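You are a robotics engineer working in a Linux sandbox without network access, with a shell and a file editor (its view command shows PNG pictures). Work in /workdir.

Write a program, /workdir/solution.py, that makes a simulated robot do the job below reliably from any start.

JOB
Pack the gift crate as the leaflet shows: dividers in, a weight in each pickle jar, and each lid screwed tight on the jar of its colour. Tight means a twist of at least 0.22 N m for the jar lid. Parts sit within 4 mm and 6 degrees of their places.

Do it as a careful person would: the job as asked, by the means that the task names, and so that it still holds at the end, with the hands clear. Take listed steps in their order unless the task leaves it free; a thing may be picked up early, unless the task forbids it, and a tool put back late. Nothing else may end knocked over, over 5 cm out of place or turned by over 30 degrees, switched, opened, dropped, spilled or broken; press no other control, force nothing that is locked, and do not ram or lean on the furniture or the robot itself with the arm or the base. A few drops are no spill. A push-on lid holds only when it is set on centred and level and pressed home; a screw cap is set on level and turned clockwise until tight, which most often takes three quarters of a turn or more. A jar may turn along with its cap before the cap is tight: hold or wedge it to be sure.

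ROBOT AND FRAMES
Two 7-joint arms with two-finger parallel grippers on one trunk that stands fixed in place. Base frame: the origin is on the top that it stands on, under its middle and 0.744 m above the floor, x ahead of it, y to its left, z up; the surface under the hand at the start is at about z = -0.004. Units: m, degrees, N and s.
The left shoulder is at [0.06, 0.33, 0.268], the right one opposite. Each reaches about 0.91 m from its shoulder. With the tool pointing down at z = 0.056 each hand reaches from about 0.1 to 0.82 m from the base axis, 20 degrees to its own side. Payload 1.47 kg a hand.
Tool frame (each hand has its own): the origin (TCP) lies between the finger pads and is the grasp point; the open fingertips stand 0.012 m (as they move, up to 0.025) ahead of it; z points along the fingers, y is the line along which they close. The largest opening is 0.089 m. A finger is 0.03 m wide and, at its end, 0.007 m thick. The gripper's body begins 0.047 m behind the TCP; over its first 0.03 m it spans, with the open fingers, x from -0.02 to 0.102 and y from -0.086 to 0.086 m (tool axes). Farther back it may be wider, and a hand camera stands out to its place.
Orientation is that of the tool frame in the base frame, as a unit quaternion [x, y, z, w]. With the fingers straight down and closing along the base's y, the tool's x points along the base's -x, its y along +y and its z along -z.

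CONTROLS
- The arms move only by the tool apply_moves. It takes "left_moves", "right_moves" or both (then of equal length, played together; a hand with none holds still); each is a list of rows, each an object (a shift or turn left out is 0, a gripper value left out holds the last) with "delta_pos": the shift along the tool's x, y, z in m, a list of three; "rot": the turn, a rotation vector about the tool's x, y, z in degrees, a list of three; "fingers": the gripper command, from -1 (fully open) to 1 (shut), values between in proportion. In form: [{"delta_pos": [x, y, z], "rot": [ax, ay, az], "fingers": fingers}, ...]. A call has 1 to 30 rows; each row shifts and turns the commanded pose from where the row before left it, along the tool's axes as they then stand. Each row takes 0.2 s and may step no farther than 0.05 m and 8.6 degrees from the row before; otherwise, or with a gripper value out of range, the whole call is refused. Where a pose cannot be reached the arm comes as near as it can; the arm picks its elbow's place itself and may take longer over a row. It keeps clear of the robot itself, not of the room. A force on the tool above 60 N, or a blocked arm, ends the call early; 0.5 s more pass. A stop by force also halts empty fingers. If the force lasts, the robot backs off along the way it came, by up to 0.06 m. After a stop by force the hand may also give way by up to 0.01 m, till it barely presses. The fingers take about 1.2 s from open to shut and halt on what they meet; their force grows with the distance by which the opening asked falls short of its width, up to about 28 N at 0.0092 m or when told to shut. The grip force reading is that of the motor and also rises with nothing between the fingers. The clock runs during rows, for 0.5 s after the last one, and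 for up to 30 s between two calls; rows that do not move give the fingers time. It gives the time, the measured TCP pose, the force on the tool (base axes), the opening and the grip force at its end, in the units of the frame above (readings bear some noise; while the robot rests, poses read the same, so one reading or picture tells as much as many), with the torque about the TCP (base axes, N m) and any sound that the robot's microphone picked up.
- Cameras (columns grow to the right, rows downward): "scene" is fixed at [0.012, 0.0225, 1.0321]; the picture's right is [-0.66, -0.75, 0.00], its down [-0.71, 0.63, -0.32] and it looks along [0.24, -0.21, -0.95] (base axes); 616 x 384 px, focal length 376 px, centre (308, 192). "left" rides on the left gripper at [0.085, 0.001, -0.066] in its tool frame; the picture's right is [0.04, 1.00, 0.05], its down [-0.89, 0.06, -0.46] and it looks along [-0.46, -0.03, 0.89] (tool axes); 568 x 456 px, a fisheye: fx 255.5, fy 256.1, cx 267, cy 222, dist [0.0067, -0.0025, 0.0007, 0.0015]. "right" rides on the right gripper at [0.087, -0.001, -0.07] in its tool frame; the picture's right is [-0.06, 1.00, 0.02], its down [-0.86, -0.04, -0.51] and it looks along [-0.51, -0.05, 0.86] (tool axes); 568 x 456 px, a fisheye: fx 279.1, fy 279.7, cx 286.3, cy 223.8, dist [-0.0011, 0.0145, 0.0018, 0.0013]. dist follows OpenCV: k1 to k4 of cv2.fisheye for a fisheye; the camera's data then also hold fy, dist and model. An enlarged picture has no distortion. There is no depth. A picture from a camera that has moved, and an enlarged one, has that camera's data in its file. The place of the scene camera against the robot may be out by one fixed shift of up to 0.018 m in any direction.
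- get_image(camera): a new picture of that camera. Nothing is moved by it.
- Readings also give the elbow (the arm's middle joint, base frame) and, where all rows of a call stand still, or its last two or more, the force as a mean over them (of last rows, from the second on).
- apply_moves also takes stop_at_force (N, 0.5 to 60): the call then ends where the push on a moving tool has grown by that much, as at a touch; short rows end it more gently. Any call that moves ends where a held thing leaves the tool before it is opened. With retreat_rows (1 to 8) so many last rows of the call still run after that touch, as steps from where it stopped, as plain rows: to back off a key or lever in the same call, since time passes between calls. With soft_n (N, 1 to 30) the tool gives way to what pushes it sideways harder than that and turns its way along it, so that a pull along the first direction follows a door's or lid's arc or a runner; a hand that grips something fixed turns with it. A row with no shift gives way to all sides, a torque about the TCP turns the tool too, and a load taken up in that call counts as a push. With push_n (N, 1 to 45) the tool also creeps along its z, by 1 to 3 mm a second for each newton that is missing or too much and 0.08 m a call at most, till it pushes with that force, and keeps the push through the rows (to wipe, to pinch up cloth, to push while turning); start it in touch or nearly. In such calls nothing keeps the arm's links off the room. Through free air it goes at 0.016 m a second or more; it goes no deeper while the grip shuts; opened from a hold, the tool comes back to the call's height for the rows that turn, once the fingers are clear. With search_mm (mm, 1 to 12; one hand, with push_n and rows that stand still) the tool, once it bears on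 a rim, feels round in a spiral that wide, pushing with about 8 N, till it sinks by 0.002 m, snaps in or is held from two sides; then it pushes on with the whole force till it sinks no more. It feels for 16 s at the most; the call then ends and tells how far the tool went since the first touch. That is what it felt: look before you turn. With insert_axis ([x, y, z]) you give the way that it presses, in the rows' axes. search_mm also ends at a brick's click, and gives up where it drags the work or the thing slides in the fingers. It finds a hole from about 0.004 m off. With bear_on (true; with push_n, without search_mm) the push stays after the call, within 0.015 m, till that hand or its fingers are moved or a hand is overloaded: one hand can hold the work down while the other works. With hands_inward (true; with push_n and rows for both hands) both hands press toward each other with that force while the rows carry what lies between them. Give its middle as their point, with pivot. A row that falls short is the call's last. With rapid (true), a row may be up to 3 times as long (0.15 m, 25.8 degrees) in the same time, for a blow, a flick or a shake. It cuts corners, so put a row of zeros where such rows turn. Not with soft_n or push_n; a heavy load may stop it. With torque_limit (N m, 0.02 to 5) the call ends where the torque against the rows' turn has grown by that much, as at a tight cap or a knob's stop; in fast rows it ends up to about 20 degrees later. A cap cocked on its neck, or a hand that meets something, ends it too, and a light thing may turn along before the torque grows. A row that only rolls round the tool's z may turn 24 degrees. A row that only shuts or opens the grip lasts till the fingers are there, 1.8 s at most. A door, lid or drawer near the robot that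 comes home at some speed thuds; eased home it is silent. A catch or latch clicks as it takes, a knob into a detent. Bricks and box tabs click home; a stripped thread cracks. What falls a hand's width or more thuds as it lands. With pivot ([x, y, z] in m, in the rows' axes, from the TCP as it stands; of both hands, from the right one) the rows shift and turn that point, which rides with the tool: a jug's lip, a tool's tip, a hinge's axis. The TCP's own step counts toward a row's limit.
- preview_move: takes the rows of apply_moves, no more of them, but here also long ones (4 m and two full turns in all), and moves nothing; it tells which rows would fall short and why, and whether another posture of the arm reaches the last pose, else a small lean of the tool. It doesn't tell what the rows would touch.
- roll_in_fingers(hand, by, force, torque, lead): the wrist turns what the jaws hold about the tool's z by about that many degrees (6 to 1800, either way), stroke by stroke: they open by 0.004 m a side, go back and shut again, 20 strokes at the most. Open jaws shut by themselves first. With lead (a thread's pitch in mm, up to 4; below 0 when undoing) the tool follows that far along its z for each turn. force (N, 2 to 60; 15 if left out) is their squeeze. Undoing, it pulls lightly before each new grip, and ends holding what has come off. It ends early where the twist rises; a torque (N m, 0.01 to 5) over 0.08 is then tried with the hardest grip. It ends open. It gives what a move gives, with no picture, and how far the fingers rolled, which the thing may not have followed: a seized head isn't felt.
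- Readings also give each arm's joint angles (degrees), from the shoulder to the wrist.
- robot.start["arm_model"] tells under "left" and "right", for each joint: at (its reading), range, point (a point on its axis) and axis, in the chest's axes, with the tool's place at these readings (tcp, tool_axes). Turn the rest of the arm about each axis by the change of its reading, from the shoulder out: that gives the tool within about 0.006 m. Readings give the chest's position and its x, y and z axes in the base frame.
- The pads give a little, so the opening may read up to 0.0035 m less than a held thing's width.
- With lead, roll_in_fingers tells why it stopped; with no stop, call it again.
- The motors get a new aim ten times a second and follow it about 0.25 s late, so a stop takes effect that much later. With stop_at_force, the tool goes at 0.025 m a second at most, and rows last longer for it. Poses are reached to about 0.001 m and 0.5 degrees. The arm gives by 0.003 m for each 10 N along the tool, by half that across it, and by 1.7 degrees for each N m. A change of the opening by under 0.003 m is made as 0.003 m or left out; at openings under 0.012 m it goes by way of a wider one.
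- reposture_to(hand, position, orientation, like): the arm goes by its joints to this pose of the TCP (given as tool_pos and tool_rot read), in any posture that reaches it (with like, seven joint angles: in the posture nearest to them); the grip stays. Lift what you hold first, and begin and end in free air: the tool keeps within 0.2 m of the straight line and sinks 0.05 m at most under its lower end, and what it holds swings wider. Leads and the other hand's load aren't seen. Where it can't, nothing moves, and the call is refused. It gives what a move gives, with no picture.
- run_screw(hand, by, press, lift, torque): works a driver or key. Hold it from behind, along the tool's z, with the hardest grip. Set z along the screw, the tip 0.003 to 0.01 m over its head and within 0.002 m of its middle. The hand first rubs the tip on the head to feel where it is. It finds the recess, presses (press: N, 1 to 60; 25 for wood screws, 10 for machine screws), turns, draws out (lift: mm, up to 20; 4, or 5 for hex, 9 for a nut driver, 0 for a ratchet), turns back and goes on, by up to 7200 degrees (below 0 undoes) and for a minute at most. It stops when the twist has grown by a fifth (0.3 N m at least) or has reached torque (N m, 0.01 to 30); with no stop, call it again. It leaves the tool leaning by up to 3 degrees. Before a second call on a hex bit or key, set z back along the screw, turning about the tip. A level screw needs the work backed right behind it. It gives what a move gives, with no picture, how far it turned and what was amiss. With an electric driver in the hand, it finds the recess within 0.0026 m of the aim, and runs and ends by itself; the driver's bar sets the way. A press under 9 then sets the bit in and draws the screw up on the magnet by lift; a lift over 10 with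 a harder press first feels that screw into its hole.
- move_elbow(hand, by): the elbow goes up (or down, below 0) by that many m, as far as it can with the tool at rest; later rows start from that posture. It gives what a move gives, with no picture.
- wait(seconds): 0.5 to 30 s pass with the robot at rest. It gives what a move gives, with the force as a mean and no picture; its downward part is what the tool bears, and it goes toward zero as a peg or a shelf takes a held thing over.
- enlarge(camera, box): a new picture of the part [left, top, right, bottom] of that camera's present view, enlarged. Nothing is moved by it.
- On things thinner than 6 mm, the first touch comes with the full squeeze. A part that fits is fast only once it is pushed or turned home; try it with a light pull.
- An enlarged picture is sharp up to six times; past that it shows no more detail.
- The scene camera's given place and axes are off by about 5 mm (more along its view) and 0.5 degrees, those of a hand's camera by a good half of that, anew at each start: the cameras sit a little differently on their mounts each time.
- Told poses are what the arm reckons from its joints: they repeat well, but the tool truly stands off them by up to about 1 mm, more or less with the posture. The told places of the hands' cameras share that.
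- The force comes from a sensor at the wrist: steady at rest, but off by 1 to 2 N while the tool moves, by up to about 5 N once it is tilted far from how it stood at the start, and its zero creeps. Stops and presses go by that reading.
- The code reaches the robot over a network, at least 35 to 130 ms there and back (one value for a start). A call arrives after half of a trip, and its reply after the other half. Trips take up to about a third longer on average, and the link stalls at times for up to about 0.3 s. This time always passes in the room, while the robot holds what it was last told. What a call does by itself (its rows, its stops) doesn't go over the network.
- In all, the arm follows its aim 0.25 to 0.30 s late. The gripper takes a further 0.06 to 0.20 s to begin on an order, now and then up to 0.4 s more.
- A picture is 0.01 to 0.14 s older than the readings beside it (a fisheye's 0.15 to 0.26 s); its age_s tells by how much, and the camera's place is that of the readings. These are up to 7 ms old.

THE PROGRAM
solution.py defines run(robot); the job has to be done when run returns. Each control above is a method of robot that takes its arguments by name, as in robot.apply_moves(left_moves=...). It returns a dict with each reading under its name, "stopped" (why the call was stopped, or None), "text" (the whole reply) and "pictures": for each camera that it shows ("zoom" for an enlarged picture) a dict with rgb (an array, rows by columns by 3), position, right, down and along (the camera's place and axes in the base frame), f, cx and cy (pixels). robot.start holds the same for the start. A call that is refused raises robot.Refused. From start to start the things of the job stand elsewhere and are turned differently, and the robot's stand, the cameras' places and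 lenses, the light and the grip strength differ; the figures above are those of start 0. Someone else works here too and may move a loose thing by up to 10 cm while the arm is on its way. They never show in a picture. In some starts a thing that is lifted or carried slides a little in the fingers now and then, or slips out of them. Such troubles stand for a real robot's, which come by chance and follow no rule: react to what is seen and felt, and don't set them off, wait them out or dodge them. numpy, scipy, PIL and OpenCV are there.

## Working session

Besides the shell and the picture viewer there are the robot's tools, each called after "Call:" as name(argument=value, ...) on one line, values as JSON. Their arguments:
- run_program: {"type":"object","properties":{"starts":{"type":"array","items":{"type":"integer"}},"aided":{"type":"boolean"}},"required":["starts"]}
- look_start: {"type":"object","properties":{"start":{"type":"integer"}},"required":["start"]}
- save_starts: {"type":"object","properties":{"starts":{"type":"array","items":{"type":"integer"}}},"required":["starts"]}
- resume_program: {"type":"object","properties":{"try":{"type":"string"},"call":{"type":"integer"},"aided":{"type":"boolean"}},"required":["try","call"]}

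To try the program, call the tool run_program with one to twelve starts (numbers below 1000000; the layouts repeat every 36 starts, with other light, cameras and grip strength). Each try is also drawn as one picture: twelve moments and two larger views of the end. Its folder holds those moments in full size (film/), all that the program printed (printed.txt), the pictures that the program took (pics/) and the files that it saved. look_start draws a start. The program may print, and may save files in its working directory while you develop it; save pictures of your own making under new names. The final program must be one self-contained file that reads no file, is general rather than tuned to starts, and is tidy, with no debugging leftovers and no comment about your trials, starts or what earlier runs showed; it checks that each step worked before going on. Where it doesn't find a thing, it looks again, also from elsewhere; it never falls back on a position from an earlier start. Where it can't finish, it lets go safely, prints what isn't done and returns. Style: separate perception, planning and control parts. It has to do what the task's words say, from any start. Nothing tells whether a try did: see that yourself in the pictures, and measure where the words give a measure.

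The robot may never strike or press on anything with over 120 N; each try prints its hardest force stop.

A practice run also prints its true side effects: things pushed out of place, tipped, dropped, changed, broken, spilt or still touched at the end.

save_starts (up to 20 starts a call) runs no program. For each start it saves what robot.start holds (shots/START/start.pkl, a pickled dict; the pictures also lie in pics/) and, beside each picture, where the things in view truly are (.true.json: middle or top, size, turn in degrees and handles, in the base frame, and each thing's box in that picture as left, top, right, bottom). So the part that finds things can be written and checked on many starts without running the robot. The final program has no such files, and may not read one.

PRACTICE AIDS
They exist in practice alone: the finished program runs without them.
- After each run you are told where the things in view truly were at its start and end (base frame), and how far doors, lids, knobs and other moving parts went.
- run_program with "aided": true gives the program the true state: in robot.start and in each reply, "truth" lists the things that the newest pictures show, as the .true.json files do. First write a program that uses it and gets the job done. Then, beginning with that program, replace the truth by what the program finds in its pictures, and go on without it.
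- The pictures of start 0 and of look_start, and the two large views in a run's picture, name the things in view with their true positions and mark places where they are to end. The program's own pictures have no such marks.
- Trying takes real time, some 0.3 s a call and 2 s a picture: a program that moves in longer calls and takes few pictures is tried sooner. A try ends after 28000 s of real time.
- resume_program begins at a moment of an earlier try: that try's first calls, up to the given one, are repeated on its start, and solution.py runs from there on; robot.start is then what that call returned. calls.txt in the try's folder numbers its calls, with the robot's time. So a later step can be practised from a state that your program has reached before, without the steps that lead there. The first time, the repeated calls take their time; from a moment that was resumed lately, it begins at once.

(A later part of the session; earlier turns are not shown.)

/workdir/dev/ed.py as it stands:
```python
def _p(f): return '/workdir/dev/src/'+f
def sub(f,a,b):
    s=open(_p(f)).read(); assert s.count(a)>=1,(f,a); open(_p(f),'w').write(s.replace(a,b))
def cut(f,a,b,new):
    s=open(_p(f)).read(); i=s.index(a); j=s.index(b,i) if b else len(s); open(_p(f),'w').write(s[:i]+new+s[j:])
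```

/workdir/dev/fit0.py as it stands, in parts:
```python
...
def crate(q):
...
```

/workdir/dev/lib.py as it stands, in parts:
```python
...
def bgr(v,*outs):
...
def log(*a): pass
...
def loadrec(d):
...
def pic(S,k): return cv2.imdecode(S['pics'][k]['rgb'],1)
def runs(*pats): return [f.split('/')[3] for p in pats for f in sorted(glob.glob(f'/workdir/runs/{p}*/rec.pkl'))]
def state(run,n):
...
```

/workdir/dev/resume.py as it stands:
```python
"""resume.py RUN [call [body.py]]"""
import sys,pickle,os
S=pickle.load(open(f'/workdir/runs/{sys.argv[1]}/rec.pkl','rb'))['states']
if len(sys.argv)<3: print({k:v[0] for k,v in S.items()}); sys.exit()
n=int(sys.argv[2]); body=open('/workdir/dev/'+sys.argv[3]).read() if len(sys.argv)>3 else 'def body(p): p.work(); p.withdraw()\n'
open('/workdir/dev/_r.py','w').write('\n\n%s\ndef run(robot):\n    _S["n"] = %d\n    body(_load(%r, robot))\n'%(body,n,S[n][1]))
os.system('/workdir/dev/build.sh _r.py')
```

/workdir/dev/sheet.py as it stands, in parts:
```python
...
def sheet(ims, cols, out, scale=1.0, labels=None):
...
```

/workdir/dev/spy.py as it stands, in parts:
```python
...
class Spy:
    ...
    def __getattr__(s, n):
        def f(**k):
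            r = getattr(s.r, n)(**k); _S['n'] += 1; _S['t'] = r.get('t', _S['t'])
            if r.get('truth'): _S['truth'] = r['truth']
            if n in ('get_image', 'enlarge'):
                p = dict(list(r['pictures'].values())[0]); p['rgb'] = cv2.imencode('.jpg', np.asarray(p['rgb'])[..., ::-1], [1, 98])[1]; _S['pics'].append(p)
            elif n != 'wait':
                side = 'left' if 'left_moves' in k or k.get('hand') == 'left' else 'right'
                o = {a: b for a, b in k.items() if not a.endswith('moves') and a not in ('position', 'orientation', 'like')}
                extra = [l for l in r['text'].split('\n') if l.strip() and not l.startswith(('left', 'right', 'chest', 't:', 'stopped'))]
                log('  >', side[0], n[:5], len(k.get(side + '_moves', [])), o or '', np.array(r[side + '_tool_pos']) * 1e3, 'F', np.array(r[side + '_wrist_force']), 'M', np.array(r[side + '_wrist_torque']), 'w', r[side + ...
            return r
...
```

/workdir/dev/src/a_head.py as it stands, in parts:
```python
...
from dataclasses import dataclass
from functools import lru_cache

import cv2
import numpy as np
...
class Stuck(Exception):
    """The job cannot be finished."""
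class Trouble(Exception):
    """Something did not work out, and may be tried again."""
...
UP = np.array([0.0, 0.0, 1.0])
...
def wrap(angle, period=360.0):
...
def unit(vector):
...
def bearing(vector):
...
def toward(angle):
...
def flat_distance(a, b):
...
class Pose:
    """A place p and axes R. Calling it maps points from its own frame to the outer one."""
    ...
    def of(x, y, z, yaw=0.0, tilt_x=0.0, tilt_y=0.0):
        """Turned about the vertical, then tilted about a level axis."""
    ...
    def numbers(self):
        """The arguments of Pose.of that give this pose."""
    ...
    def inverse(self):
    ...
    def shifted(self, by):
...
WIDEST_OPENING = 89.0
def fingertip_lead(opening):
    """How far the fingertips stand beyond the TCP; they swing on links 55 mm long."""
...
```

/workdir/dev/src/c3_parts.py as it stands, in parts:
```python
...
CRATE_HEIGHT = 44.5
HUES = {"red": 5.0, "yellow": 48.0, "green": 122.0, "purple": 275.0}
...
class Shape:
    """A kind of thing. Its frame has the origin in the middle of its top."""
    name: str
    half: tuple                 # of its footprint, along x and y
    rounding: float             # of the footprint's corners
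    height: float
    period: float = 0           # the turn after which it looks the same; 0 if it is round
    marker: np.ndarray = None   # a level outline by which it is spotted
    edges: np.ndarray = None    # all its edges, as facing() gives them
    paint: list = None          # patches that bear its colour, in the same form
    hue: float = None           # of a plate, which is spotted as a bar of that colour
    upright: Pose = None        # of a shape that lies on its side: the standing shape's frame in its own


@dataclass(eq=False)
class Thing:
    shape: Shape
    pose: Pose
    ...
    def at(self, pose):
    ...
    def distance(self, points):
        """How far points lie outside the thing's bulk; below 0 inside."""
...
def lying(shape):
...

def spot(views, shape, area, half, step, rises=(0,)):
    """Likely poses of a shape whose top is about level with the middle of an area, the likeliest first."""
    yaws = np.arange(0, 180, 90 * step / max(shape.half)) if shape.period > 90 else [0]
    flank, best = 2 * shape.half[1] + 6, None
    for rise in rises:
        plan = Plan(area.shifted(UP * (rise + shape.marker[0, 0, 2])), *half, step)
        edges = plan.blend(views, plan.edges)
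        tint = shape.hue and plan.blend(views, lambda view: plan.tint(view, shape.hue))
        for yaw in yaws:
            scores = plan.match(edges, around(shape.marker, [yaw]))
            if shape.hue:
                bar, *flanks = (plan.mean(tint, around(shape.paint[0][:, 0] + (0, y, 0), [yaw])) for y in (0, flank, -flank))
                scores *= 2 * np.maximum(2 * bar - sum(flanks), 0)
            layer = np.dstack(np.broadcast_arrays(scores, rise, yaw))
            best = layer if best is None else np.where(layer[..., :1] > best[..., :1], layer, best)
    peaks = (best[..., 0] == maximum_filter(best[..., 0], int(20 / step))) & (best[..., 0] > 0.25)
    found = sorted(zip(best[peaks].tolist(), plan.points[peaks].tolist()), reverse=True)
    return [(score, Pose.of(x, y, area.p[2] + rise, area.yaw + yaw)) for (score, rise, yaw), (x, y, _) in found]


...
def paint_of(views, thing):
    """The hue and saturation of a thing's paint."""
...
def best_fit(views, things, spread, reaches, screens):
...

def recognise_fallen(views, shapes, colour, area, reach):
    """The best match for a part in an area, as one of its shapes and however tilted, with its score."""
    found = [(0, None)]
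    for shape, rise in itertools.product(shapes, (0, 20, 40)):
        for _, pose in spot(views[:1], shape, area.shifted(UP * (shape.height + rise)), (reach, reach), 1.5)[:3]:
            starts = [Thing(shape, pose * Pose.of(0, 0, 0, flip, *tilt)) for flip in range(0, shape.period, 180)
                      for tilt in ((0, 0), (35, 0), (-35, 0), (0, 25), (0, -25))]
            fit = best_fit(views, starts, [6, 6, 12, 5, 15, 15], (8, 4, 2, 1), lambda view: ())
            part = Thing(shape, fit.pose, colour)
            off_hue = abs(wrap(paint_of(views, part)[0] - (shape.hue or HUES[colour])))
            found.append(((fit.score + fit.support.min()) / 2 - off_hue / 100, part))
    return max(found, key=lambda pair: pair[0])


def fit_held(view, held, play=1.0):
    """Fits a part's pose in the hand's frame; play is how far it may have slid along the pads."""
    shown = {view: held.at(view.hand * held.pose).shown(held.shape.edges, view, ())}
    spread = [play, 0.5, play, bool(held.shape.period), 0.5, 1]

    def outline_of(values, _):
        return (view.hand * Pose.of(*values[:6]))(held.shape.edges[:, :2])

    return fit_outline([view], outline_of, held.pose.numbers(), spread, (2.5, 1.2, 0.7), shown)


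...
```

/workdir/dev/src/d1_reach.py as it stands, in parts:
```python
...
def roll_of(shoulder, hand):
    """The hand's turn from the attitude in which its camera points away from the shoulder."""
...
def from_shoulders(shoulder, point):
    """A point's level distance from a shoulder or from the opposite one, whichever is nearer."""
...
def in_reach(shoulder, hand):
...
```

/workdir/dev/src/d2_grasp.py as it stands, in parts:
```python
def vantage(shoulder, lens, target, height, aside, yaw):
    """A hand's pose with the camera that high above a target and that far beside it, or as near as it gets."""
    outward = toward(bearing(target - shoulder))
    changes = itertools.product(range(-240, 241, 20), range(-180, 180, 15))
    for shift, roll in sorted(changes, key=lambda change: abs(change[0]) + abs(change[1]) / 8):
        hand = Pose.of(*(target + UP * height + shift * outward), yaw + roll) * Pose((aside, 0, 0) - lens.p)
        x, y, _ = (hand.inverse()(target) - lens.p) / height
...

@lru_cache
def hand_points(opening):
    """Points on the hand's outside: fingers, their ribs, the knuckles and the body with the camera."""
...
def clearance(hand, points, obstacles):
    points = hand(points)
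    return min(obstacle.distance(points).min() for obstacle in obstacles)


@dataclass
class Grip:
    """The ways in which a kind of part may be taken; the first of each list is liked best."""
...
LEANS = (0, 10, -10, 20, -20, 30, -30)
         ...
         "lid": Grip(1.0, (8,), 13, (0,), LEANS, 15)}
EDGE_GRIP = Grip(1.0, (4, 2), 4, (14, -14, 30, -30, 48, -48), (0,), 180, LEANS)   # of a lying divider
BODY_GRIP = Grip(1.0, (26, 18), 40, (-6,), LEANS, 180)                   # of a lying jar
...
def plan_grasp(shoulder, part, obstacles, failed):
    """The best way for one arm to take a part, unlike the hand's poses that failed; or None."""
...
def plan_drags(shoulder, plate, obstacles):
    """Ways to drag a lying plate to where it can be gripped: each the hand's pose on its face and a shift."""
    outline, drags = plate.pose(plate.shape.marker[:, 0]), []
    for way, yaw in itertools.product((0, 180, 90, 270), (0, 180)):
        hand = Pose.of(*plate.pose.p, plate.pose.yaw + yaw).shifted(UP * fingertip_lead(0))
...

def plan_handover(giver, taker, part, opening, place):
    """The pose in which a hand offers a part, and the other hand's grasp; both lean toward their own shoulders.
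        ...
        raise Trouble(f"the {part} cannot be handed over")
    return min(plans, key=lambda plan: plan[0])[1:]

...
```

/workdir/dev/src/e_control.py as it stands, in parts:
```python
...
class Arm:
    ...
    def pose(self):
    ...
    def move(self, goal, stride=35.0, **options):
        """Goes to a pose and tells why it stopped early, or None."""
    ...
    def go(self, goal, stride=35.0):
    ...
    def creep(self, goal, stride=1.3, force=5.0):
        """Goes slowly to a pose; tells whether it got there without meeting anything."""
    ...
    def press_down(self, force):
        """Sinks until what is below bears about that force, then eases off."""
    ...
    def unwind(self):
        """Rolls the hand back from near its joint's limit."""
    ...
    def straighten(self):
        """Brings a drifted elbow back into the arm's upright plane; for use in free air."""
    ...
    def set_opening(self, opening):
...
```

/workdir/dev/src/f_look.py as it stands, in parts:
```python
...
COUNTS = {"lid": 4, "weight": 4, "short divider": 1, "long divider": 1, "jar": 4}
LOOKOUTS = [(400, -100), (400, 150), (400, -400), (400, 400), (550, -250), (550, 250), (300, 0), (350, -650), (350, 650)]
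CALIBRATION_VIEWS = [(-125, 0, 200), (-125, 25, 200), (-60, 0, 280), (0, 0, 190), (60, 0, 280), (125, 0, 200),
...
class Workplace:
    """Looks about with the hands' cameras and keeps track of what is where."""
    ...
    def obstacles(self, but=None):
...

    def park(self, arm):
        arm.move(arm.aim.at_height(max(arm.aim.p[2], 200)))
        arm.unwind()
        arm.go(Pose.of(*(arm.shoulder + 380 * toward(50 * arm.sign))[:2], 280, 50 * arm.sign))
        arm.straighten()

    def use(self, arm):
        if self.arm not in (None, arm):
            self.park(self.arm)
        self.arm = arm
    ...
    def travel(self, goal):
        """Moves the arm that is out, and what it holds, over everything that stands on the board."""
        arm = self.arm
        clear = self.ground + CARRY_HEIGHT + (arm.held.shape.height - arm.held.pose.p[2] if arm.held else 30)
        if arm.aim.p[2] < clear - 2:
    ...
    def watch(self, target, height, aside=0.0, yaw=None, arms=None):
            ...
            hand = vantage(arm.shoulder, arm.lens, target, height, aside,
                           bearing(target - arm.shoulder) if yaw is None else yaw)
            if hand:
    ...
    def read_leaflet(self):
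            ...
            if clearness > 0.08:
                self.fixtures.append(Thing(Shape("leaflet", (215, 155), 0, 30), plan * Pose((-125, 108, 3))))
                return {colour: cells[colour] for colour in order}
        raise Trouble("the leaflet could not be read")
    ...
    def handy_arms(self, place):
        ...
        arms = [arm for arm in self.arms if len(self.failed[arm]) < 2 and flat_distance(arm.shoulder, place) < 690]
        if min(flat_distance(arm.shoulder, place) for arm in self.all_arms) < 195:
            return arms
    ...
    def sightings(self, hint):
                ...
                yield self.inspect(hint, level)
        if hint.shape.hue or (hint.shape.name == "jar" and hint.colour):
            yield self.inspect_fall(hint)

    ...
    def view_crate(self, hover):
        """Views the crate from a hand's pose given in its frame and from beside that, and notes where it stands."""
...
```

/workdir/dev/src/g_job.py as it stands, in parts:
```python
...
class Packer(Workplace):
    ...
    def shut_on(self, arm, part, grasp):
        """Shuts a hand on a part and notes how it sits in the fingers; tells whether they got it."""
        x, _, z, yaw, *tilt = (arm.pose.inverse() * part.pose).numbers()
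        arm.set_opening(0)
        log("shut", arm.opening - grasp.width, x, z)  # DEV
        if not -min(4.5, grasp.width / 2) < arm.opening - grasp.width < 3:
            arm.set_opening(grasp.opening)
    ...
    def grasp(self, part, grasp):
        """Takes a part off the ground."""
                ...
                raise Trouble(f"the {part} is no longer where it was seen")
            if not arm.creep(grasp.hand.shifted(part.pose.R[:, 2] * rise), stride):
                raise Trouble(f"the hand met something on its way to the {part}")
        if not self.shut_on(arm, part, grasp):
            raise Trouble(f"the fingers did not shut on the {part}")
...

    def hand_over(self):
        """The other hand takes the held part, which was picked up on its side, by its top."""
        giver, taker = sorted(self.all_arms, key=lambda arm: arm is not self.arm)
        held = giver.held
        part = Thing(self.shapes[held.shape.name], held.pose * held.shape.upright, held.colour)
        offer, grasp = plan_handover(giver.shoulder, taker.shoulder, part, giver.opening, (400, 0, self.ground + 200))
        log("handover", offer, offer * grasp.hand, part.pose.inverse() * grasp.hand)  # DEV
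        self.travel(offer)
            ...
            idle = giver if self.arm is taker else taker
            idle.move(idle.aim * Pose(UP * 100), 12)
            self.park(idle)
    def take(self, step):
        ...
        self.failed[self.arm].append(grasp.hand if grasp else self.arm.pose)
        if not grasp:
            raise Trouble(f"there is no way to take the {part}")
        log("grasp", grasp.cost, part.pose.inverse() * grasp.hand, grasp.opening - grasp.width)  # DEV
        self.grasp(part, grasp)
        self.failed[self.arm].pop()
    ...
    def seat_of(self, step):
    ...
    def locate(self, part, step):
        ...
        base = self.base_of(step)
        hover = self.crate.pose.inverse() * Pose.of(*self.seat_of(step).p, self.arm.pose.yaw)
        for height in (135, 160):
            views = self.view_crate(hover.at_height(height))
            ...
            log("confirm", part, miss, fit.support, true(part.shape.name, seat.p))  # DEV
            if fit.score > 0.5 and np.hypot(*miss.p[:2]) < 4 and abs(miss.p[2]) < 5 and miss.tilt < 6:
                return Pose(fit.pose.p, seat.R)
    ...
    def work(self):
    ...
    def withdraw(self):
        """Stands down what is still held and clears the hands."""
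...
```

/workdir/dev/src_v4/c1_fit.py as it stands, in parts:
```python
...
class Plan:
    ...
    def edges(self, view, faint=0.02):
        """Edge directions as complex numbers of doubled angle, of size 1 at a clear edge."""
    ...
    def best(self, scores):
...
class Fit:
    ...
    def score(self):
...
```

View /tmp/o.png

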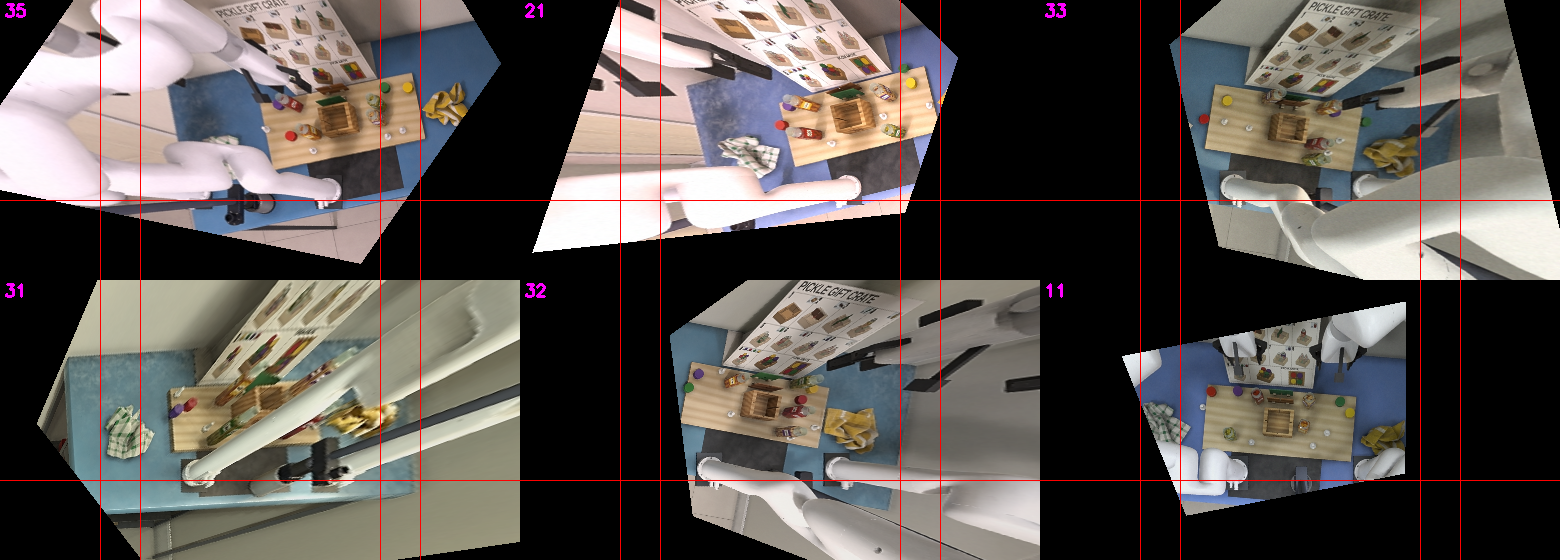

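```bash
cd /workdir/dev; export OMP_NUM_THREADS=1 OPENBLAS_NUM_THREADS=1; python3 - <<'E'
from ed import *
f='d2_grasp.py'
cut(f,'def vantage','@lru_cache','')
sub(f,'''@dataclass
class Grip:''','''def vantage(shoulder, lens, target, height, aside, yaw, fixtures):
    """A hand's pose with the camera that high above a target and that far beside it, or as near as it gets."""
    outward = toward(bearing(target - shoulder))
    changes = itertools.product(range(-240, 241, 20), range(-180, 180, 15))
    for shift, roll in sorted(changes, key=lambda change: abs(change[0]) + abs(change[1]) / 8):
        hand = Pose.of(*(target + UP * height + shift * outward), yaw + roll) * Pose((aside, 0, 0) - lens.p)
        x, y, _ = (hand.inverse()(target) - lens.p) / height
        if (-0.75 < x < 0.05 and abs(y) < 0.6 and from_shoulders(shoulder, hand.p) > 215 and in_reach(shoulder, hand)
                and clearance(hand, hand_points(WIDEST_OPENING), fixtures) > 10):
            return hand
    return None


@dataclass
class Grip:''')
sub(f,"return min(obstacle.distance(points).min() for obstacle in obstacles)","return min((obstacle.distance(points).min() for obstacle in obstacles), default=np.inf)")
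f='f_look.py'
sub(f,"if yaw is None else yaw)","if yaw is None else yaw, self.fixtures)")
sub(f,"min(flat_distance(arm.shoulder, place) for arm in self.all_arms) < 195","from_shoulders(self.arm.shoulder, place) < 195")
sub(f,"(550, -250), (550, 250), (300, 0), (350, -650), (350, 650)]","(480, -250), (480, 250), (300, 0)]")
cut(f,"    def park(self","    def use(",'''    def park(self, arm):
        """Takes an arm out of the other's way. There may be a wall beside it, so it swings little and elbow up."""
        arm.move(Pose.of(*arm.aim.p[:2], max(arm.aim.p[2], 220), arm.aim.yaw))
        arm.unwind()
        arm.straighten()
        arm.go(Pose.of(*(arm.shoulder + 320 * toward(25 * arm.sign))[:2], 280, 0))
        arm.straighten()

''')
sub(f,'''        if hint.shape.hue or (hint.shape.name == "jar" and hint.colour):
''','''        tall = hint.shape.hue or (hint.shape.name == "jar" and hint.colour)
        if tall and flat_distance(hint.pose.p, self.bench.p) < 380:
''')
f='g_job.py'
sub(f,"(400, 0, self.ground + 200)","self.bench.p * (1, 0, 1) + UP * 200")
sub(f,'''            idle.move(idle.aim * Pose(UP * 100), 12)''','''            idle.move(idle.aim * Pose(UP * 40), 8)
            idle.move(idle.aim * Pose(UP * 160))''')
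sub(f,'''        x, _, z, yaw, *tilt = (arm.pose.inverse() * part.pose).numbers()
        arm.set_opening(0)
''','''        arm.set_opening(0)
        x, _, z, yaw, *tilt = (arm.pose.inverse() * part.pose).numbers()
''')
sub(f,'''            if not arm.creep(grasp.hand.shifted(part.pose.R[:, 2] * rise), stride):
                raise Trouble(f"the hand met something on its way to the {part}")
''','''            goal = grasp.hand.shifted(along_pads * rise)
            if not arm.creep(goal, stride) and arm.pose.p[2] > goal.p[2] + 2:
                raise Trouble(f"the hand met something on its way to the {part}")
        if part.shape.flat:
            arm.press_down(3)
''')
sub(f,'''        arm = self.arm
        self.travel(grasp.hand.at''','''        arm, closing = self.arm, grasp.hand.R[:, 1]
        along_pads = unit(UP - closing * closing[2])
        self.travel(grasp.hand.at''')
sub(f,'''        if not grasp:
            raise''','''        if not grasp:
            if part.shape.flat:
                self.drag_free(part)
            raise''')
sub(f,'''    def hand_over(''','''    def drag_free(self, plate):
        """Drags a lying plate with the fingertips away from what keeps the fingers from its edges."""
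        arm = self.arm
        drags = plan_drags(arm.shoulder, plate, self.obstacles(plate))
        if drags:
            hand, shift = drags[(len(self.failed[arm]) - 1) % len(drags)]
            log("drag", hand, shift, len(drags))  # DEV
            self.travel(hand.shifted(UP * 110))
            arm.set_opening(0)
            arm.go(hand.shifted(UP * 25), 15)
            arm.creep(hand, 2.5, 3)
            arm.move(arm.aim.shifted(shift), 4, push_n=4)
            arm.go(arm.aim.shifted(UP * 25), 5)
            plate.pose = plate.pose.shifted(shift)

    def hand_over(''')
sub(f,'''        held = giver.held
''','''        held = giver.held
        if held.shape.flat and held.pose.tilt > 15:
            raise Trouble(f"the {held} has to be laid flat first")
''')
sub(f,'''        hover = self.crate.pose.inverse() * Pose.of(*self.seat_of(step).p, self.arm.pose.yaw)
''','''        askew = np.copysign(40, roll_of(self.arm.shoulder, self.arm.pose)) if part.shape.hue else 0
        hover = self.crate.pose.inverse() * Pose.of(*self.seat_of(step).p, self.arm.pose.yaw - askew)
''')
sub(f,"if fit.score > 0.5 and np.hypot(*miss.p[:2]) < 4 and abs(miss.p[2]) < 5 and miss.tilt < 6:","""if (fit.score > 0.5 and fit.support.min() > 0.3
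                    and np.hypot(*miss.p[:2]) < 4 and abs(miss.p[2]) < 5 and miss.tilt < 6):""")
sub('c3_parts.py','''the standing shape's frame in its own
''','''the standing shape's frame in its own

    @property
    def flat(self):
        return self.height < 6
''')
sub('d2_grasp.py','''    for way, yaw in itertools.product((0, 180, 90, 270), (0, 180)):''','''    for yaw, way in itertools.product((0, 180), (0, 180, 90, 270)):''')
E
sed -i "s/'w', r\[side + '_opening'\] \* 1e3, /'w', r[side + '_opening'] * 1e3, 'E', (np.array(r[side + '_elbow']) * 1e3).round().astype(int).tolist(), /" spy.py
grep -n "leaflet_plane" -A8 src/c4_leaflet.py | head -14; python3 - <<'E'
from lib import *
for r in runs('021','023'):
    try: k,p=state(r,0)
    except Exception as e: continue
    L=p.fixtures[-1]; q=p.bench.inverse()
    print(r[9:],q(L.pose([(0,-155,0),(0,155,0)]))[:,[0,2]].round().ravel(),np.round(p.board.shape.half),q(p.board.pose.p)[:2].round(),end=' | ')
k,p=state('026_start9',179); pl=p.loose[-1]; O=p.obstacles(pl)
for yaw in (0,180):
    hand = Pose.of(*pl.pose.p, pl.pose.yaw + yaw).shifted(UP * fingertip_lead(0))
    for L in (-90,-60,-30,30,60,90):
        s=L*toward(pl.pose.yaw); o=min(O,key=lambda o:clearance(hand.shifted(s),hand_points(0),[o]))
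        print(yaw,L,o.shape.name,round(clearance(hand.shifted(s),hand_points(0),O)),round(clearance(Pose(s+3*UP),pl.pose(pl.shape.marker[:,0]),O)),in_reach(p.arm.shoulder,hand),end='; ')
E
```

```text
8:def leaflet_plane(crate):
9-    """The slope on which the leaflet leans behind the crate; x runs to the reader's right, y up."""
10-    return crate * Pose.of(290, 40, 80, 0, 0, -52) * Pose.of(0, 0, 0, -90)
11-
12-
13-def read_plan(view, plane):
14-    """Finds the plan's four discs. Gives how clear they are, the plan's pose and each colour's cell."""
15-    sheet = Plan(plane, 330, 220, 1.5)
16-    disc = np.concatenate([circle(radius, count=4 * radius)[:, 0] for radius in (3, 6, 9)])
108 [186.  -4. 377. 240.] [171. 389.] [ 9. -1.] | 110 [184.  -6. 375. 238.] [171. 388.] [9. 0.] | 122 [186.  -4. 377. 240.] [163. 371.] [9. 1.] | 123 [184.  -6. 375. 238.] [164. 372.] [8. 0.] | 125 [183.  -8. 374. 237.] [171. 388.] [9. 0.] | 128 [187.  -3. 378. 241.] [164. 371.] [12.  1.] | 129 [184.  -6. 375. 238.] [169. 380.] [7. 0.] | 131 [183.  -8. 374. 237.] [173. 390.] [ 9. -0.] | 132 [183.  -8. 374. 237.] [163. 373.] [ 9. -1.] | 136 [189.   1. 380. 245.] [162. 369.] [10.  1.] | 138 [181. -10. 372. 234.] [158. 326.] [  8. -36.] | 140 [175. -18. 366. 226.] [158. 357.] [ 8. -1.] | 147 [184.  -6. 375. 238.] [165. 378.] [9. 0.] | 148 [183.  -8. 374. 237.] [165. 377.] [ 9. -1.] | 149 [180. -11. 371. 233.] [159. 362.] [9. 0.] | 150 [187.  -3. 378. 241.] [160. 363.] [ 8. -1.] | 152 [186.  -4. 377. 240.] [173. 389.] [9. 1.] | 153 [187.  -3. 378. 241.] [160. 362.] [8. 0.] | 162 [188.  -2. 378. 243.] [171. 389.] [9. 1.] | 164 [187.  -3. 378. 241.] [163. 370.] [9. 0.] | 169 [184.  -6. 375. 238.] [162. 367.] [8. 1.] | 172 [189.   1. 380. 245.] [163. 370.] [9. 0.] | 174 [182.  -9. 373. 235.] [159.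 361.] [ 9. -1.] | 176 [174. -19. 365. 225.] [156. 342.] [  8. -14.] | 0 -90 wall 13 2 True; 0 -60 wall 9 2 True; 0 -30 wall 9 2 True; 0 30 jar 7 2 True; 0 60 jar 7 -12 True; 0 90 jar 0 -19 True; 180 -90 wall 13 2 True; 180 -60 wall 9 2 True; 180 -30 wall 9 2 True; 180 30 wall 9 2 True; 180 60 wall 10 -12 True; 180 90 jar 0 -19 True; 
```

```bash
cd /workdir/dev; export OMP_NUM_THREADS=1 OPENBLAS_NUM_THREADS=1; python3 - <<'E'
from ed import *
f='d2_grasp.py'
sub(f,"(0,), 180, LEANS)","(0,), 180, (*LEANS, 40, -40))")
cut(f,"    for yaw, way in itertools.product((0, 180), (0, 180, 90, 270)):","def plan_handover",'''    for way in (0, 180, 90, 270):
        hands = [Pose.of(*plate.pose.p, plate.pose.yaw + yaw).shifted(UP * fingertip_lead(0)) for yaw in (0, 180)]
        for length in range(10, 101, 10):
            shift = length * toward(plate.pose.yaw + way)
            hands = [hand for hand in hands if in_reach(shoulder, hand.shifted(shift))
                     and clearance(hand.shifted(shift), hand_points(0), obstacles) > 1]
            if not hands or clearance(Pose(shift + 3 * UP), outline, obstacles) < -3:
                break
            if plan_grasp(shoulder, plate.at(plate.pose.shifted(shift - 8 * unit(shift))), obstacles, []):
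                drags.append((hands[0], shift))
                break
    return drags


''')
sub('f_look.py','''                self.fixtures.append(Thing(Shape("leaflet", (215, 155), 0, 30), plan * Pose((-125, 108, 3))))
''','''                leaflet = Thing(Shape("leaflet", (215, 155), 0, 30), plan * Pose((-125, 108, 3)))
                behind = Pose(leaflet.pose((0, 75, 0)), self.bench.R) * Pose((200, 0, 700))
                self.fixtures += [leaflet, Thing(Shape("wall", (200, 2000), 0, 1000), behind)]
''')
E
python3 - <<'E'
from lib import *
import time
for r,n in ((15,298),(15,383),(2,166),(24,177),(5,165),(5,350),(9,179)):
    k,p=state(f'026_start{r}',n); part=p.loose[-1]; t=time.time()
    g=plan_grasp(p.arm.shoulder,part,p.obstacles(part),[])
    print(r,k,part,g and ((part.pose.inverse()*g.hand).numbers().round(),round(g.hand.tilt),g.opening-g.width), [(round(h.yaw),s[:2].round().tolist()) for h,s in plan_drags(p.arm.shoulder,part,p.obstacles(part))] if not g else '', '%.1fs'%(time.time()-t))
E
cat > b_one.py <<'E'
def body(p):
    p.todo = p.todo[:1]; sv = p.survey
    def quick(widen=0):
        if widen: raise Stuck('not found')
        sv(0)
    Workplace.survey = lambda s, widen=0: quick(widen)
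    try: p.work(); log('DONE')
    except (Trouble, Stuck) as e: print('GAVE UP', e)
    p.withdraw()
E
python3 resume.py 026_start9 179 b_one.py
```

```text
15 298 short divider (array([ 14.,   0.,  19., 180.,  -0.,  -0.]), 3, np.float64(12.0))  0.4s
15 383 short divider None [(87, [30.0, -2.0])] 5.7s
2 166 long divider None [(-99, [-39.0, 7.0])] 8.5s
24 177 long divider None [(82, [-20.0, 3.0])] 1.8s
5 165 long divider (array([ 14.,   3.,  17., 180., -10.,   0.]), 14, np.float64(12.0))  0.3s
5 350 short divider None [(94, [-4.0, 60.0])] 6.3s
9 179 long divider None [(92, [2.0, -60.0])] 4.3s
1858 ../solution.py
```

Call:
resume_program(try="026_start9", call=179, aided=true)

```text
start 9: the program ran to its end; ended at 739 s after 160 calls; force stops 0; side effects: none; picture: runs/027_start9/film.png
truly, at the start (base frame, m): long divider middle [0.422, 0.069, 0.033], turned 87.0 degrees; short divider middle [0.461, 0.075, 0.033], turned 84.0 degrees; mango pickle jar middle [0.446, -0.133, 0.051], turned 116.0 degrees; pickle weight middle [0.22, 0.282, 0.02], turned -171.0 degrees; garlic pickle jar middle [0.395, 0.199, 0.051], turned 151.0 degrees; pickle weight middle [0.285, -0.062, 0.02], turned 146.0 degrees; lime pickle jar middle [0.281, 0.177, 0.051], turned -157.0 degrees; pickle weight middle [0.468, 0.406, 0.02], turned 47.0 degrees; chilli pickle jar middle [0.236, -0.14, 0.051], turned -123.0 degrees; pickle weight middle [0.267, -0.276, 0.02], turned 60.0 degrees; jar lid middle [0.507, -0.273, 0.017], turned 115.0 degrees; jar lid middle [0.394, 0.449, 0.006], turned 77.0 degrees; jar lid middle [0.364, -0.265, 0.017], turned 122.0 degrees; jar lid middle [0.43, 0.329, 0.017], turned -40.0 degrees; pickle crate leaflet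 middle [0.619, 0.128, 0.132], turned -89.0 degrees; gift crate middle [0.33, 0.06, 0.032], turned -88.0 degrees
truly, at the end (base frame, m): long divider middle [0.405, 0.058, 0.012], turned 92.0 degrees; short divider middle [0.461, 0.075, 0.033], turned 84.0 degrees; mango pickle jar middle [0.446, -0.133, 0.051], turned 116.0 degrees; pickle weight middle [0.22, 0.282, 0.02], turned -171.0 degrees; garlic pickle jar middle [0.395, 0.199, 0.051], turned 151.0 degrees; pickle weight middle [0.285, -0.062, 0.02], turned 146.0 degrees; lime pickle jar middle [0.281, 0.177, 0.051], turned -157.0 degrees; pickle weight middle [0.468, 0.406, 0.02], turned 47.0 degrees; chilli pickle jar middle [0.236, -0.14, 0.051], turned -123.0 degrees; pickle weight middle [0.267, -0.277, 0.02], turned 60.0 degrees; jar lid middle [0.507, -0.273, 0.017], turned 115.0 degrees; jar lid middle [0.394, 0.449, 0.006], turned 77.0 degrees; jar lid middle [0.364, -0.265, 0.017], turned 122.0 degrees; jar lid middle [0.43, 0.329, 0.017], turned -40.0 degrees; striped towel middle [0.309, -0.475, 0.021], its own corners [[0.302, -0.419, 0.001], [0.209, -0.558, 0.002], [0.418, -0.55, 0.002], [0.272, -0.411, 0.048]], 24% lying open; checked napkin middle [0.272, 0.656, 0.013], its own corners [[0.315, 0.712, 0.0], [0.354, 0.613, 0.026], [0.27, 0.5, 0.0], [0.164, 0.747, 0.0]], 39% lying open
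GAVE UP there is no way to take the long divider
```

```bash
cd /workdir; dev/fl 027
```

```text
== 027_start9
188 0.86 L [411 66 27 92 -1 42] | [409 66] tilt 50; 197 0.85 L [411 66 27 92 -1 41] | [409 66] tilt 50; 197 drag [411 66 51 92 0 0] [2 -60 0] 1; 203 noway long; 214 0.73 L [406 58 14 92 1 -1] | [405 58] tilt 90; 223 0.79 L [404 58 14 92 -0 2] | [405 58] tilt 90; 
```

```bash
cd /workdir/dev; ./lg 027_start9 '>' 200 200 203 | sed -E 's/M \[[^]]*\]//; s/E \[[^]]*\]//';  python3 - <<'E'
from lib import *
S=loadrec('027_start9')
sheet([pic(S,k) for k in (3,9,11)],3,'/tmp/o.png',0.7)
E
```

```text
200 p6   > l 8  [410.3 65.4 76.2] F [0.00 0.10 0.40]  w 0.00   
201 p6   > l 12 {sf: 3} [410.9 65.9 51.8] F [-0.10 -0.20 0.80]  w 0.00   
202 p6   > l 18 {'push_n': 4} [412.7 6.10 38.3] F [0.00 1.70 4.00]  w 0.00   
203 p6   > l 8  [412.1 5.60 62.3] F [-0.40 0.10 0.50]  w 0.00   
```

View /tmp/o.png

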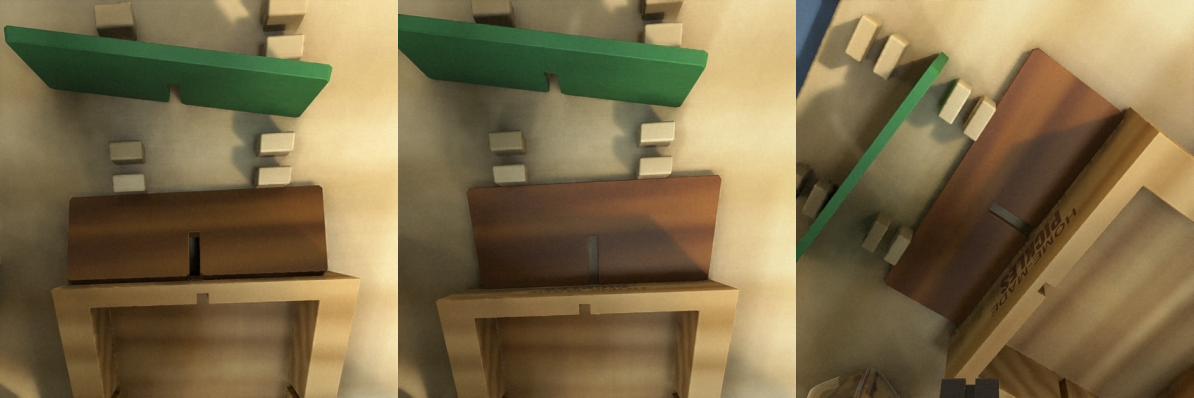

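```bash
cd /workdir/dev; python3 - <<'E'
from ed import *
f='g_job.py'
sub(f,"            arm.creep(hand, 2.5, 3)\n","            arm.creep(hand.shifted(-UP * 25), 2, 3)\n            arm.press_down(4)\n")
sub(f,"            plate.pose = plate.pose.shifted(shift)\n","            self.view_crate(Pose(UP * 135))\n")
sub(f,"shifted(shift), 4, push_n=4)","shifted(shift), 2.5, push_n=5)")
E
python3 resume.py 026_start9 179 b_one.py
```

```text
1859 ../solution.py
```

Call:
resume_program(try="026_start9", call=179, aided=true)

```text
start 9: the program ran to its end; ended at 651 s after 173 calls; force stops 0; side effects: none; picture: runs/028_start9/film.png
truly, at the start (base frame, m): long divider middle [0.422, 0.069, 0.033], turned 87.0 degrees; short divider middle [0.461, 0.075, 0.033], turned 84.0 degrees; mango pickle jar middle [0.446, -0.133, 0.051], turned 116.0 degrees; pickle weight middle [0.22, 0.282, 0.02], turned -171.0 degrees; garlic pickle jar middle [0.395, 0.199, 0.051], turned 151.0 degrees; pickle weight middle [0.285, -0.062, 0.02], turned 146.0 degrees; lime pickle jar middle [0.281, 0.177, 0.051], turned -157.0 degrees; pickle weight middle [0.468, 0.406, 0.02], turned 47.0 degrees; chilli pickle jar middle [0.236, -0.14, 0.051], turned -123.0 degrees; pickle weight middle [0.267, -0.276, 0.02], turned 60.0 degrees; jar lid middle [0.507, -0.273, 0.017], turned 115.0 degrees; jar lid middle [0.394, 0.449, 0.006], turned 77.0 degrees; jar lid middle [0.364, -0.265, 0.017], turned 122.0 degrees; jar lid middle [0.43, 0.329, 0.017], turned -40.0 degrees; pickle crate leaflet middle [0.619, 0.128, 0.132], turned -89.0 degrees; gift crate middle [0.33, 0.06, 0.032], turned -88.0 degrees
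truly, at the end (base frame, m): long divider middle [0.319, 0.059, 0.039], turned -88.0 degrees; short divider middle [0.461, 0.075, 0.033], turned 84.0 degrees; mango pickle jar middle [0.446, -0.133, 0.051], turned 116.0 degrees; pickle weight middle [0.22, 0.282, 0.02], turned -171.0 degrees; garlic pickle jar middle [0.395, 0.199, 0.051], turned 151.0 degrees; pickle weight middle [0.285, -0.062, 0.02], turned 146.0 degrees; lime pickle jar middle [0.281, 0.177, 0.051], turned -157.0 degrees; pickle weight middle [0.468, 0.406, 0.02], turned 47.0 degrees; chilli pickle jar middle [0.236, -0.14, 0.051], turned -123.0 degrees; pickle weight middle [0.267, -0.277, 0.02], turned 60.0 degrees; jar lid middle [0.507, -0.273, 0.017], turned 115.0 degrees; jar lid middle [0.394, 0.449, 0.006], turned 77.0 degrees; jar lid middle [0.364, -0.265, 0.017], turned 122.0 degrees; jar lid middle [0.43, 0.329, 0.017], turned -40.0 degrees; striped towel middle [0.309, -0.475, 0.021], its own corners [[0.302, -0.419, 0.001], [0.209, -0.558, 0.002], [0.418, -0.55, 0.002], [0.272, -0.411, 0.048]], 24% lying open; checked napkin middle [0.272, 0.656, 0.013], its own corners [[0.315, 0.712, 0.0], [0.354, 0.613, 0.026], [0.27, 0.5, 0.0], [0.164, 0.747, 0.0]], 39% lying open
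```

```bash
cd /workdir; dev/fl 028; dev/lg 028_start9 'push_n| grasp| shut| confirm' 140 | sed -E 's/M \[[^]]*\]//; s/E \[[^]]*\]//'
```

```text
== 028_start9
188 0.50 L [408 66 32 92 -0 31] | [409 66] tilt 50; 197 0.83 L [411 66 27 92 -1 42] | [409 66] tilt 50; 197 drag [411 66 51 92 0 0] [2 -60 0] 1; 213 noway long; 222 0.86 L [407 25 14 92 -1 -2] | [406 25] tilt 90; 231 0.76 L [407 25 14 92 0 1] | [406 25] tilt 90; 231 drag [407 25 39 92 0 0] [1 -20 0] 1; 259 0.77 L [408 12 13 93 -0 1] | [407 12] tilt 90; 268 0.76 L [408 12 13 92 0 1] | [407 12] tilt 90; 287 HANDOVER; 350 DONE; 
205 p6   > l 27 {'push_n': 5} [412.8 6.40 38.5] F [-0.10 2.00 4.30]  w 0.00   
240 p14   > l 11 {'push_n': 5} [408.0 5.50 38.2] F [-0.90 2.30 5.20]  w 0.00   
268 p22 grasp 9.61 [-48.0 0.00 21.1 0.00 0.00 -0.00] 12.00
284 p24 shut -0.60 47.65 -21.00
295 p25 shut -0.09 -0.12 -4.50
350 p31 confirm long divider [0.34 -0.19 1.14 -0.12 0.69 0.04] [0.78 0.99] TRUE long [319.  59.] top 61 yaw -88.0 tilt 0
```

```bash
cd /workdir/dev; export OMP_NUM_THREADS=1 OPENBLAS_NUM_THREADS=1; python3 - <<'E'
from ed import *
cut('c3_parts.py','def recognise_fallen','def fit_held','''def recognise_fallen(views, shapes, colour, area, reach):
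    """The best match for a part in an area, as one of its shapes and however tilted, with its score."""
    def refit(part, changes):
        fit = best_fit(views, [part.at(part.pose * change) for change in changes], [6, 6, 12, 8, 15, 15], (8, 4, 2, 1),
                       lambda view: ())
        off_hue = abs(wrap(paint_of(views, part.at(fit.pose))[0] - (part.shape.hue or HUES[colour])))
        return (fit.score + fit.support.min()) / 2 - off_hue / 100, part.at(fit.pose)

    tilts = ((0, 0), (30, 0), (-30, 0), (0, 25), (0, -25))
    found = []
    for shape, rise in itertools.product(shapes, (0, 20, 40)):
        yaws = {90: (0, 30, 60), 180: (0,), 360: (0, 180)}[shape.period]
        changes = [Pose.of(0, 0, 0, yaw, *tilt) for yaw in yaws for tilt in tilts]
        places = spot(views[:1], shape, area.shifted(UP * (shape.height + rise)), (reach, reach), 1.5, least=0.1)
        found += [refit(Thing(shape, pose, colour), changes) for _, pose in places[:3]]
    jolts = [Pose.of(*sign * row) for row in np.diag([10, 6, 15, 180, 15, 15]) for sign in (1, -1)]
    for count in (3, 1):
        found += [refit(part, jolts) for _, part in sorted(found, key=itemgetter(0))[-count:]]
    return max(found, key=itemgetter(0), default=(0, None))


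''')
sub('c3_parts.py',"rises=(0,)):","rises=(0,), least=0.25):")
sub('c3_parts.py',"(best[..., 0] > 0.25)","(best[..., 0] > least)")
sub('a_head.py','from functools import lru_cache\n','from functools import lru_cache\nfrom operator import itemgetter\n')
sub('d2_grasp.py','key=lambda plan: plan[0]','key=itemgetter(0)')
E
cat > tf.py <<'E'
from lib import *
import time
from multiprocessing import Pool
def cases(r):
    S=loadrec(r); seen=set()
    for c in S['calls']:
        if c[0]=='fell':
            V,part,crate=S['un'](c[2]); t=c[3]
            if part.shape.name=='lid': continue
            yield c[1],(V[:1]+V[2:] if len(V)==4 else V,[part.shape,lying(part.shape)],part.colour,Pose((*(np.array(t['centre'][:2])*1e3+10),crate.pose.p[2]-CRATE_HEIGHT)),90),t
        if c[0]=='recognise_fallen':
            a=S['un'](c[2]); T=[t for t in c[3] if t['name'].endswith(a[1][0].name)]
            if not T: continue
            t=min(T,key=lambda t:flat_distance(np.array(t['centre'])*1e3,a[3].p)); k=(tuple(np.round(t['centre'],2)),a[4]>120)
            if k not in seen: seen.add(k); yield c[1],a,t
def go(r):
    out=[]
    for n,a,t in cases(r):
        t0=time.time(); sc,p=recognise_fallen(*a); T=np.array(t['centre'])*1e3
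        if not p: out.append((f'{r[9:]}:{n} none',None)); continue
        up=p.pose*(p.shape.upright or Pose()); e=np.linalg.norm(p.pose((0,0,-p.shape.height/2))-T)
        bad=e>5 or abs(up.tilt-t['tilt'])>6
        out.append((f"{r[9:]}:{n}{'w' if a[4]>120 else ''} {p.shape.name[0]} {sc:.2f} e{e:.0f} t{up.tilt-t['tilt']:.0f} {time.time()-t0:.0f}s"+' BAD'*int(bad), cv2.resize(bgr(a[0][1],p.pose(p.shape.edges[:,:2])),(330,330)) if bad or sc<0.6 else None))
    return out
if __name__=='__main__':
    R=sum(Pool(2).map(go,runs(*sys.argv[1:]),1),[])
    print('; '.join(l for l,_ in R)); B=[(l,i) for l,i in R if i is not None]
    if B: sheet([i for _,i in B],4,'/tmp/o.png',labels=[l for l,_ in B])
E
python3 tf.py 022 026
```

```text
14:154 l 0.74 e1 t-1 23s; 14:842 j 0.58 e1 t-12 34s BAD; 20:159 l 0.83 e1 t0 19s; 28:163 l 0.54 e32 t68 16s BAD; 3:164 l 0.94 e1 t1 25s; 3:350 j 0.93 e0 t0 43s; 3:544 j 0.74 e1 t-0 34s; 32:245 s 0.84 e33 t-89 34s BAD; 32:351 j 0.69 e3 t1 39s; 4:161 l 0.72 e3 t1 19s; 4:804 j 0.67 e7 t-1 37s BAD; 4:982 j 0.37 e36 t-5 35s BAD; 15:167w l 0.77 e1 t-0 22s; 15:176 l 0.78 e1 t3 22s; 15:289w s 0.67 e1 t1 22s; 15:298 s 0.75 e1 t2 18s; 15:338w s 0.81 e1 t4 30s; 15:347 s 0.71 e1 t3 19s; 15:374w s 0.73 e1 t3 23s; 15:383 s 0.68 e1 t4 18s; 17:221w s 0.76 e1 t1 25s; 17:230 s 0.86 e1 t2 24s; 2:157w l 0.89 e1 t0 23s; 2:166 l 0.89 e1 t0 21s; 2:288w l 0.65 e324 t33 30s BAD; 2:297 l 0.65 e309 t6 22s BAD; 2:376w s 0.84 e0 t-0 19s; 2:385 s 0.84 e1 t-0 16s; 24:168w l 0.69 e35 t-72 25s BAD; 24:177 l 0.80 e2 t-3 32s; 24:370w s 0.92 e1 t-0 20s; 5:156w l 0.74 e2 t-3 28s; 5:165 l 0.74 e2 t-3 20s; 5:341w s 0.80 e1 t3 21s; 5:350 s 0.81 e1 t3 17s; 9:170w l 0.84 e0 t-2 25s; 9:179 l 0.76 e26 t-34 18s BAD; 9:382w s 0.67 e0 t-1 23s; 9:391 s 0.71 e1 t0 21s
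```

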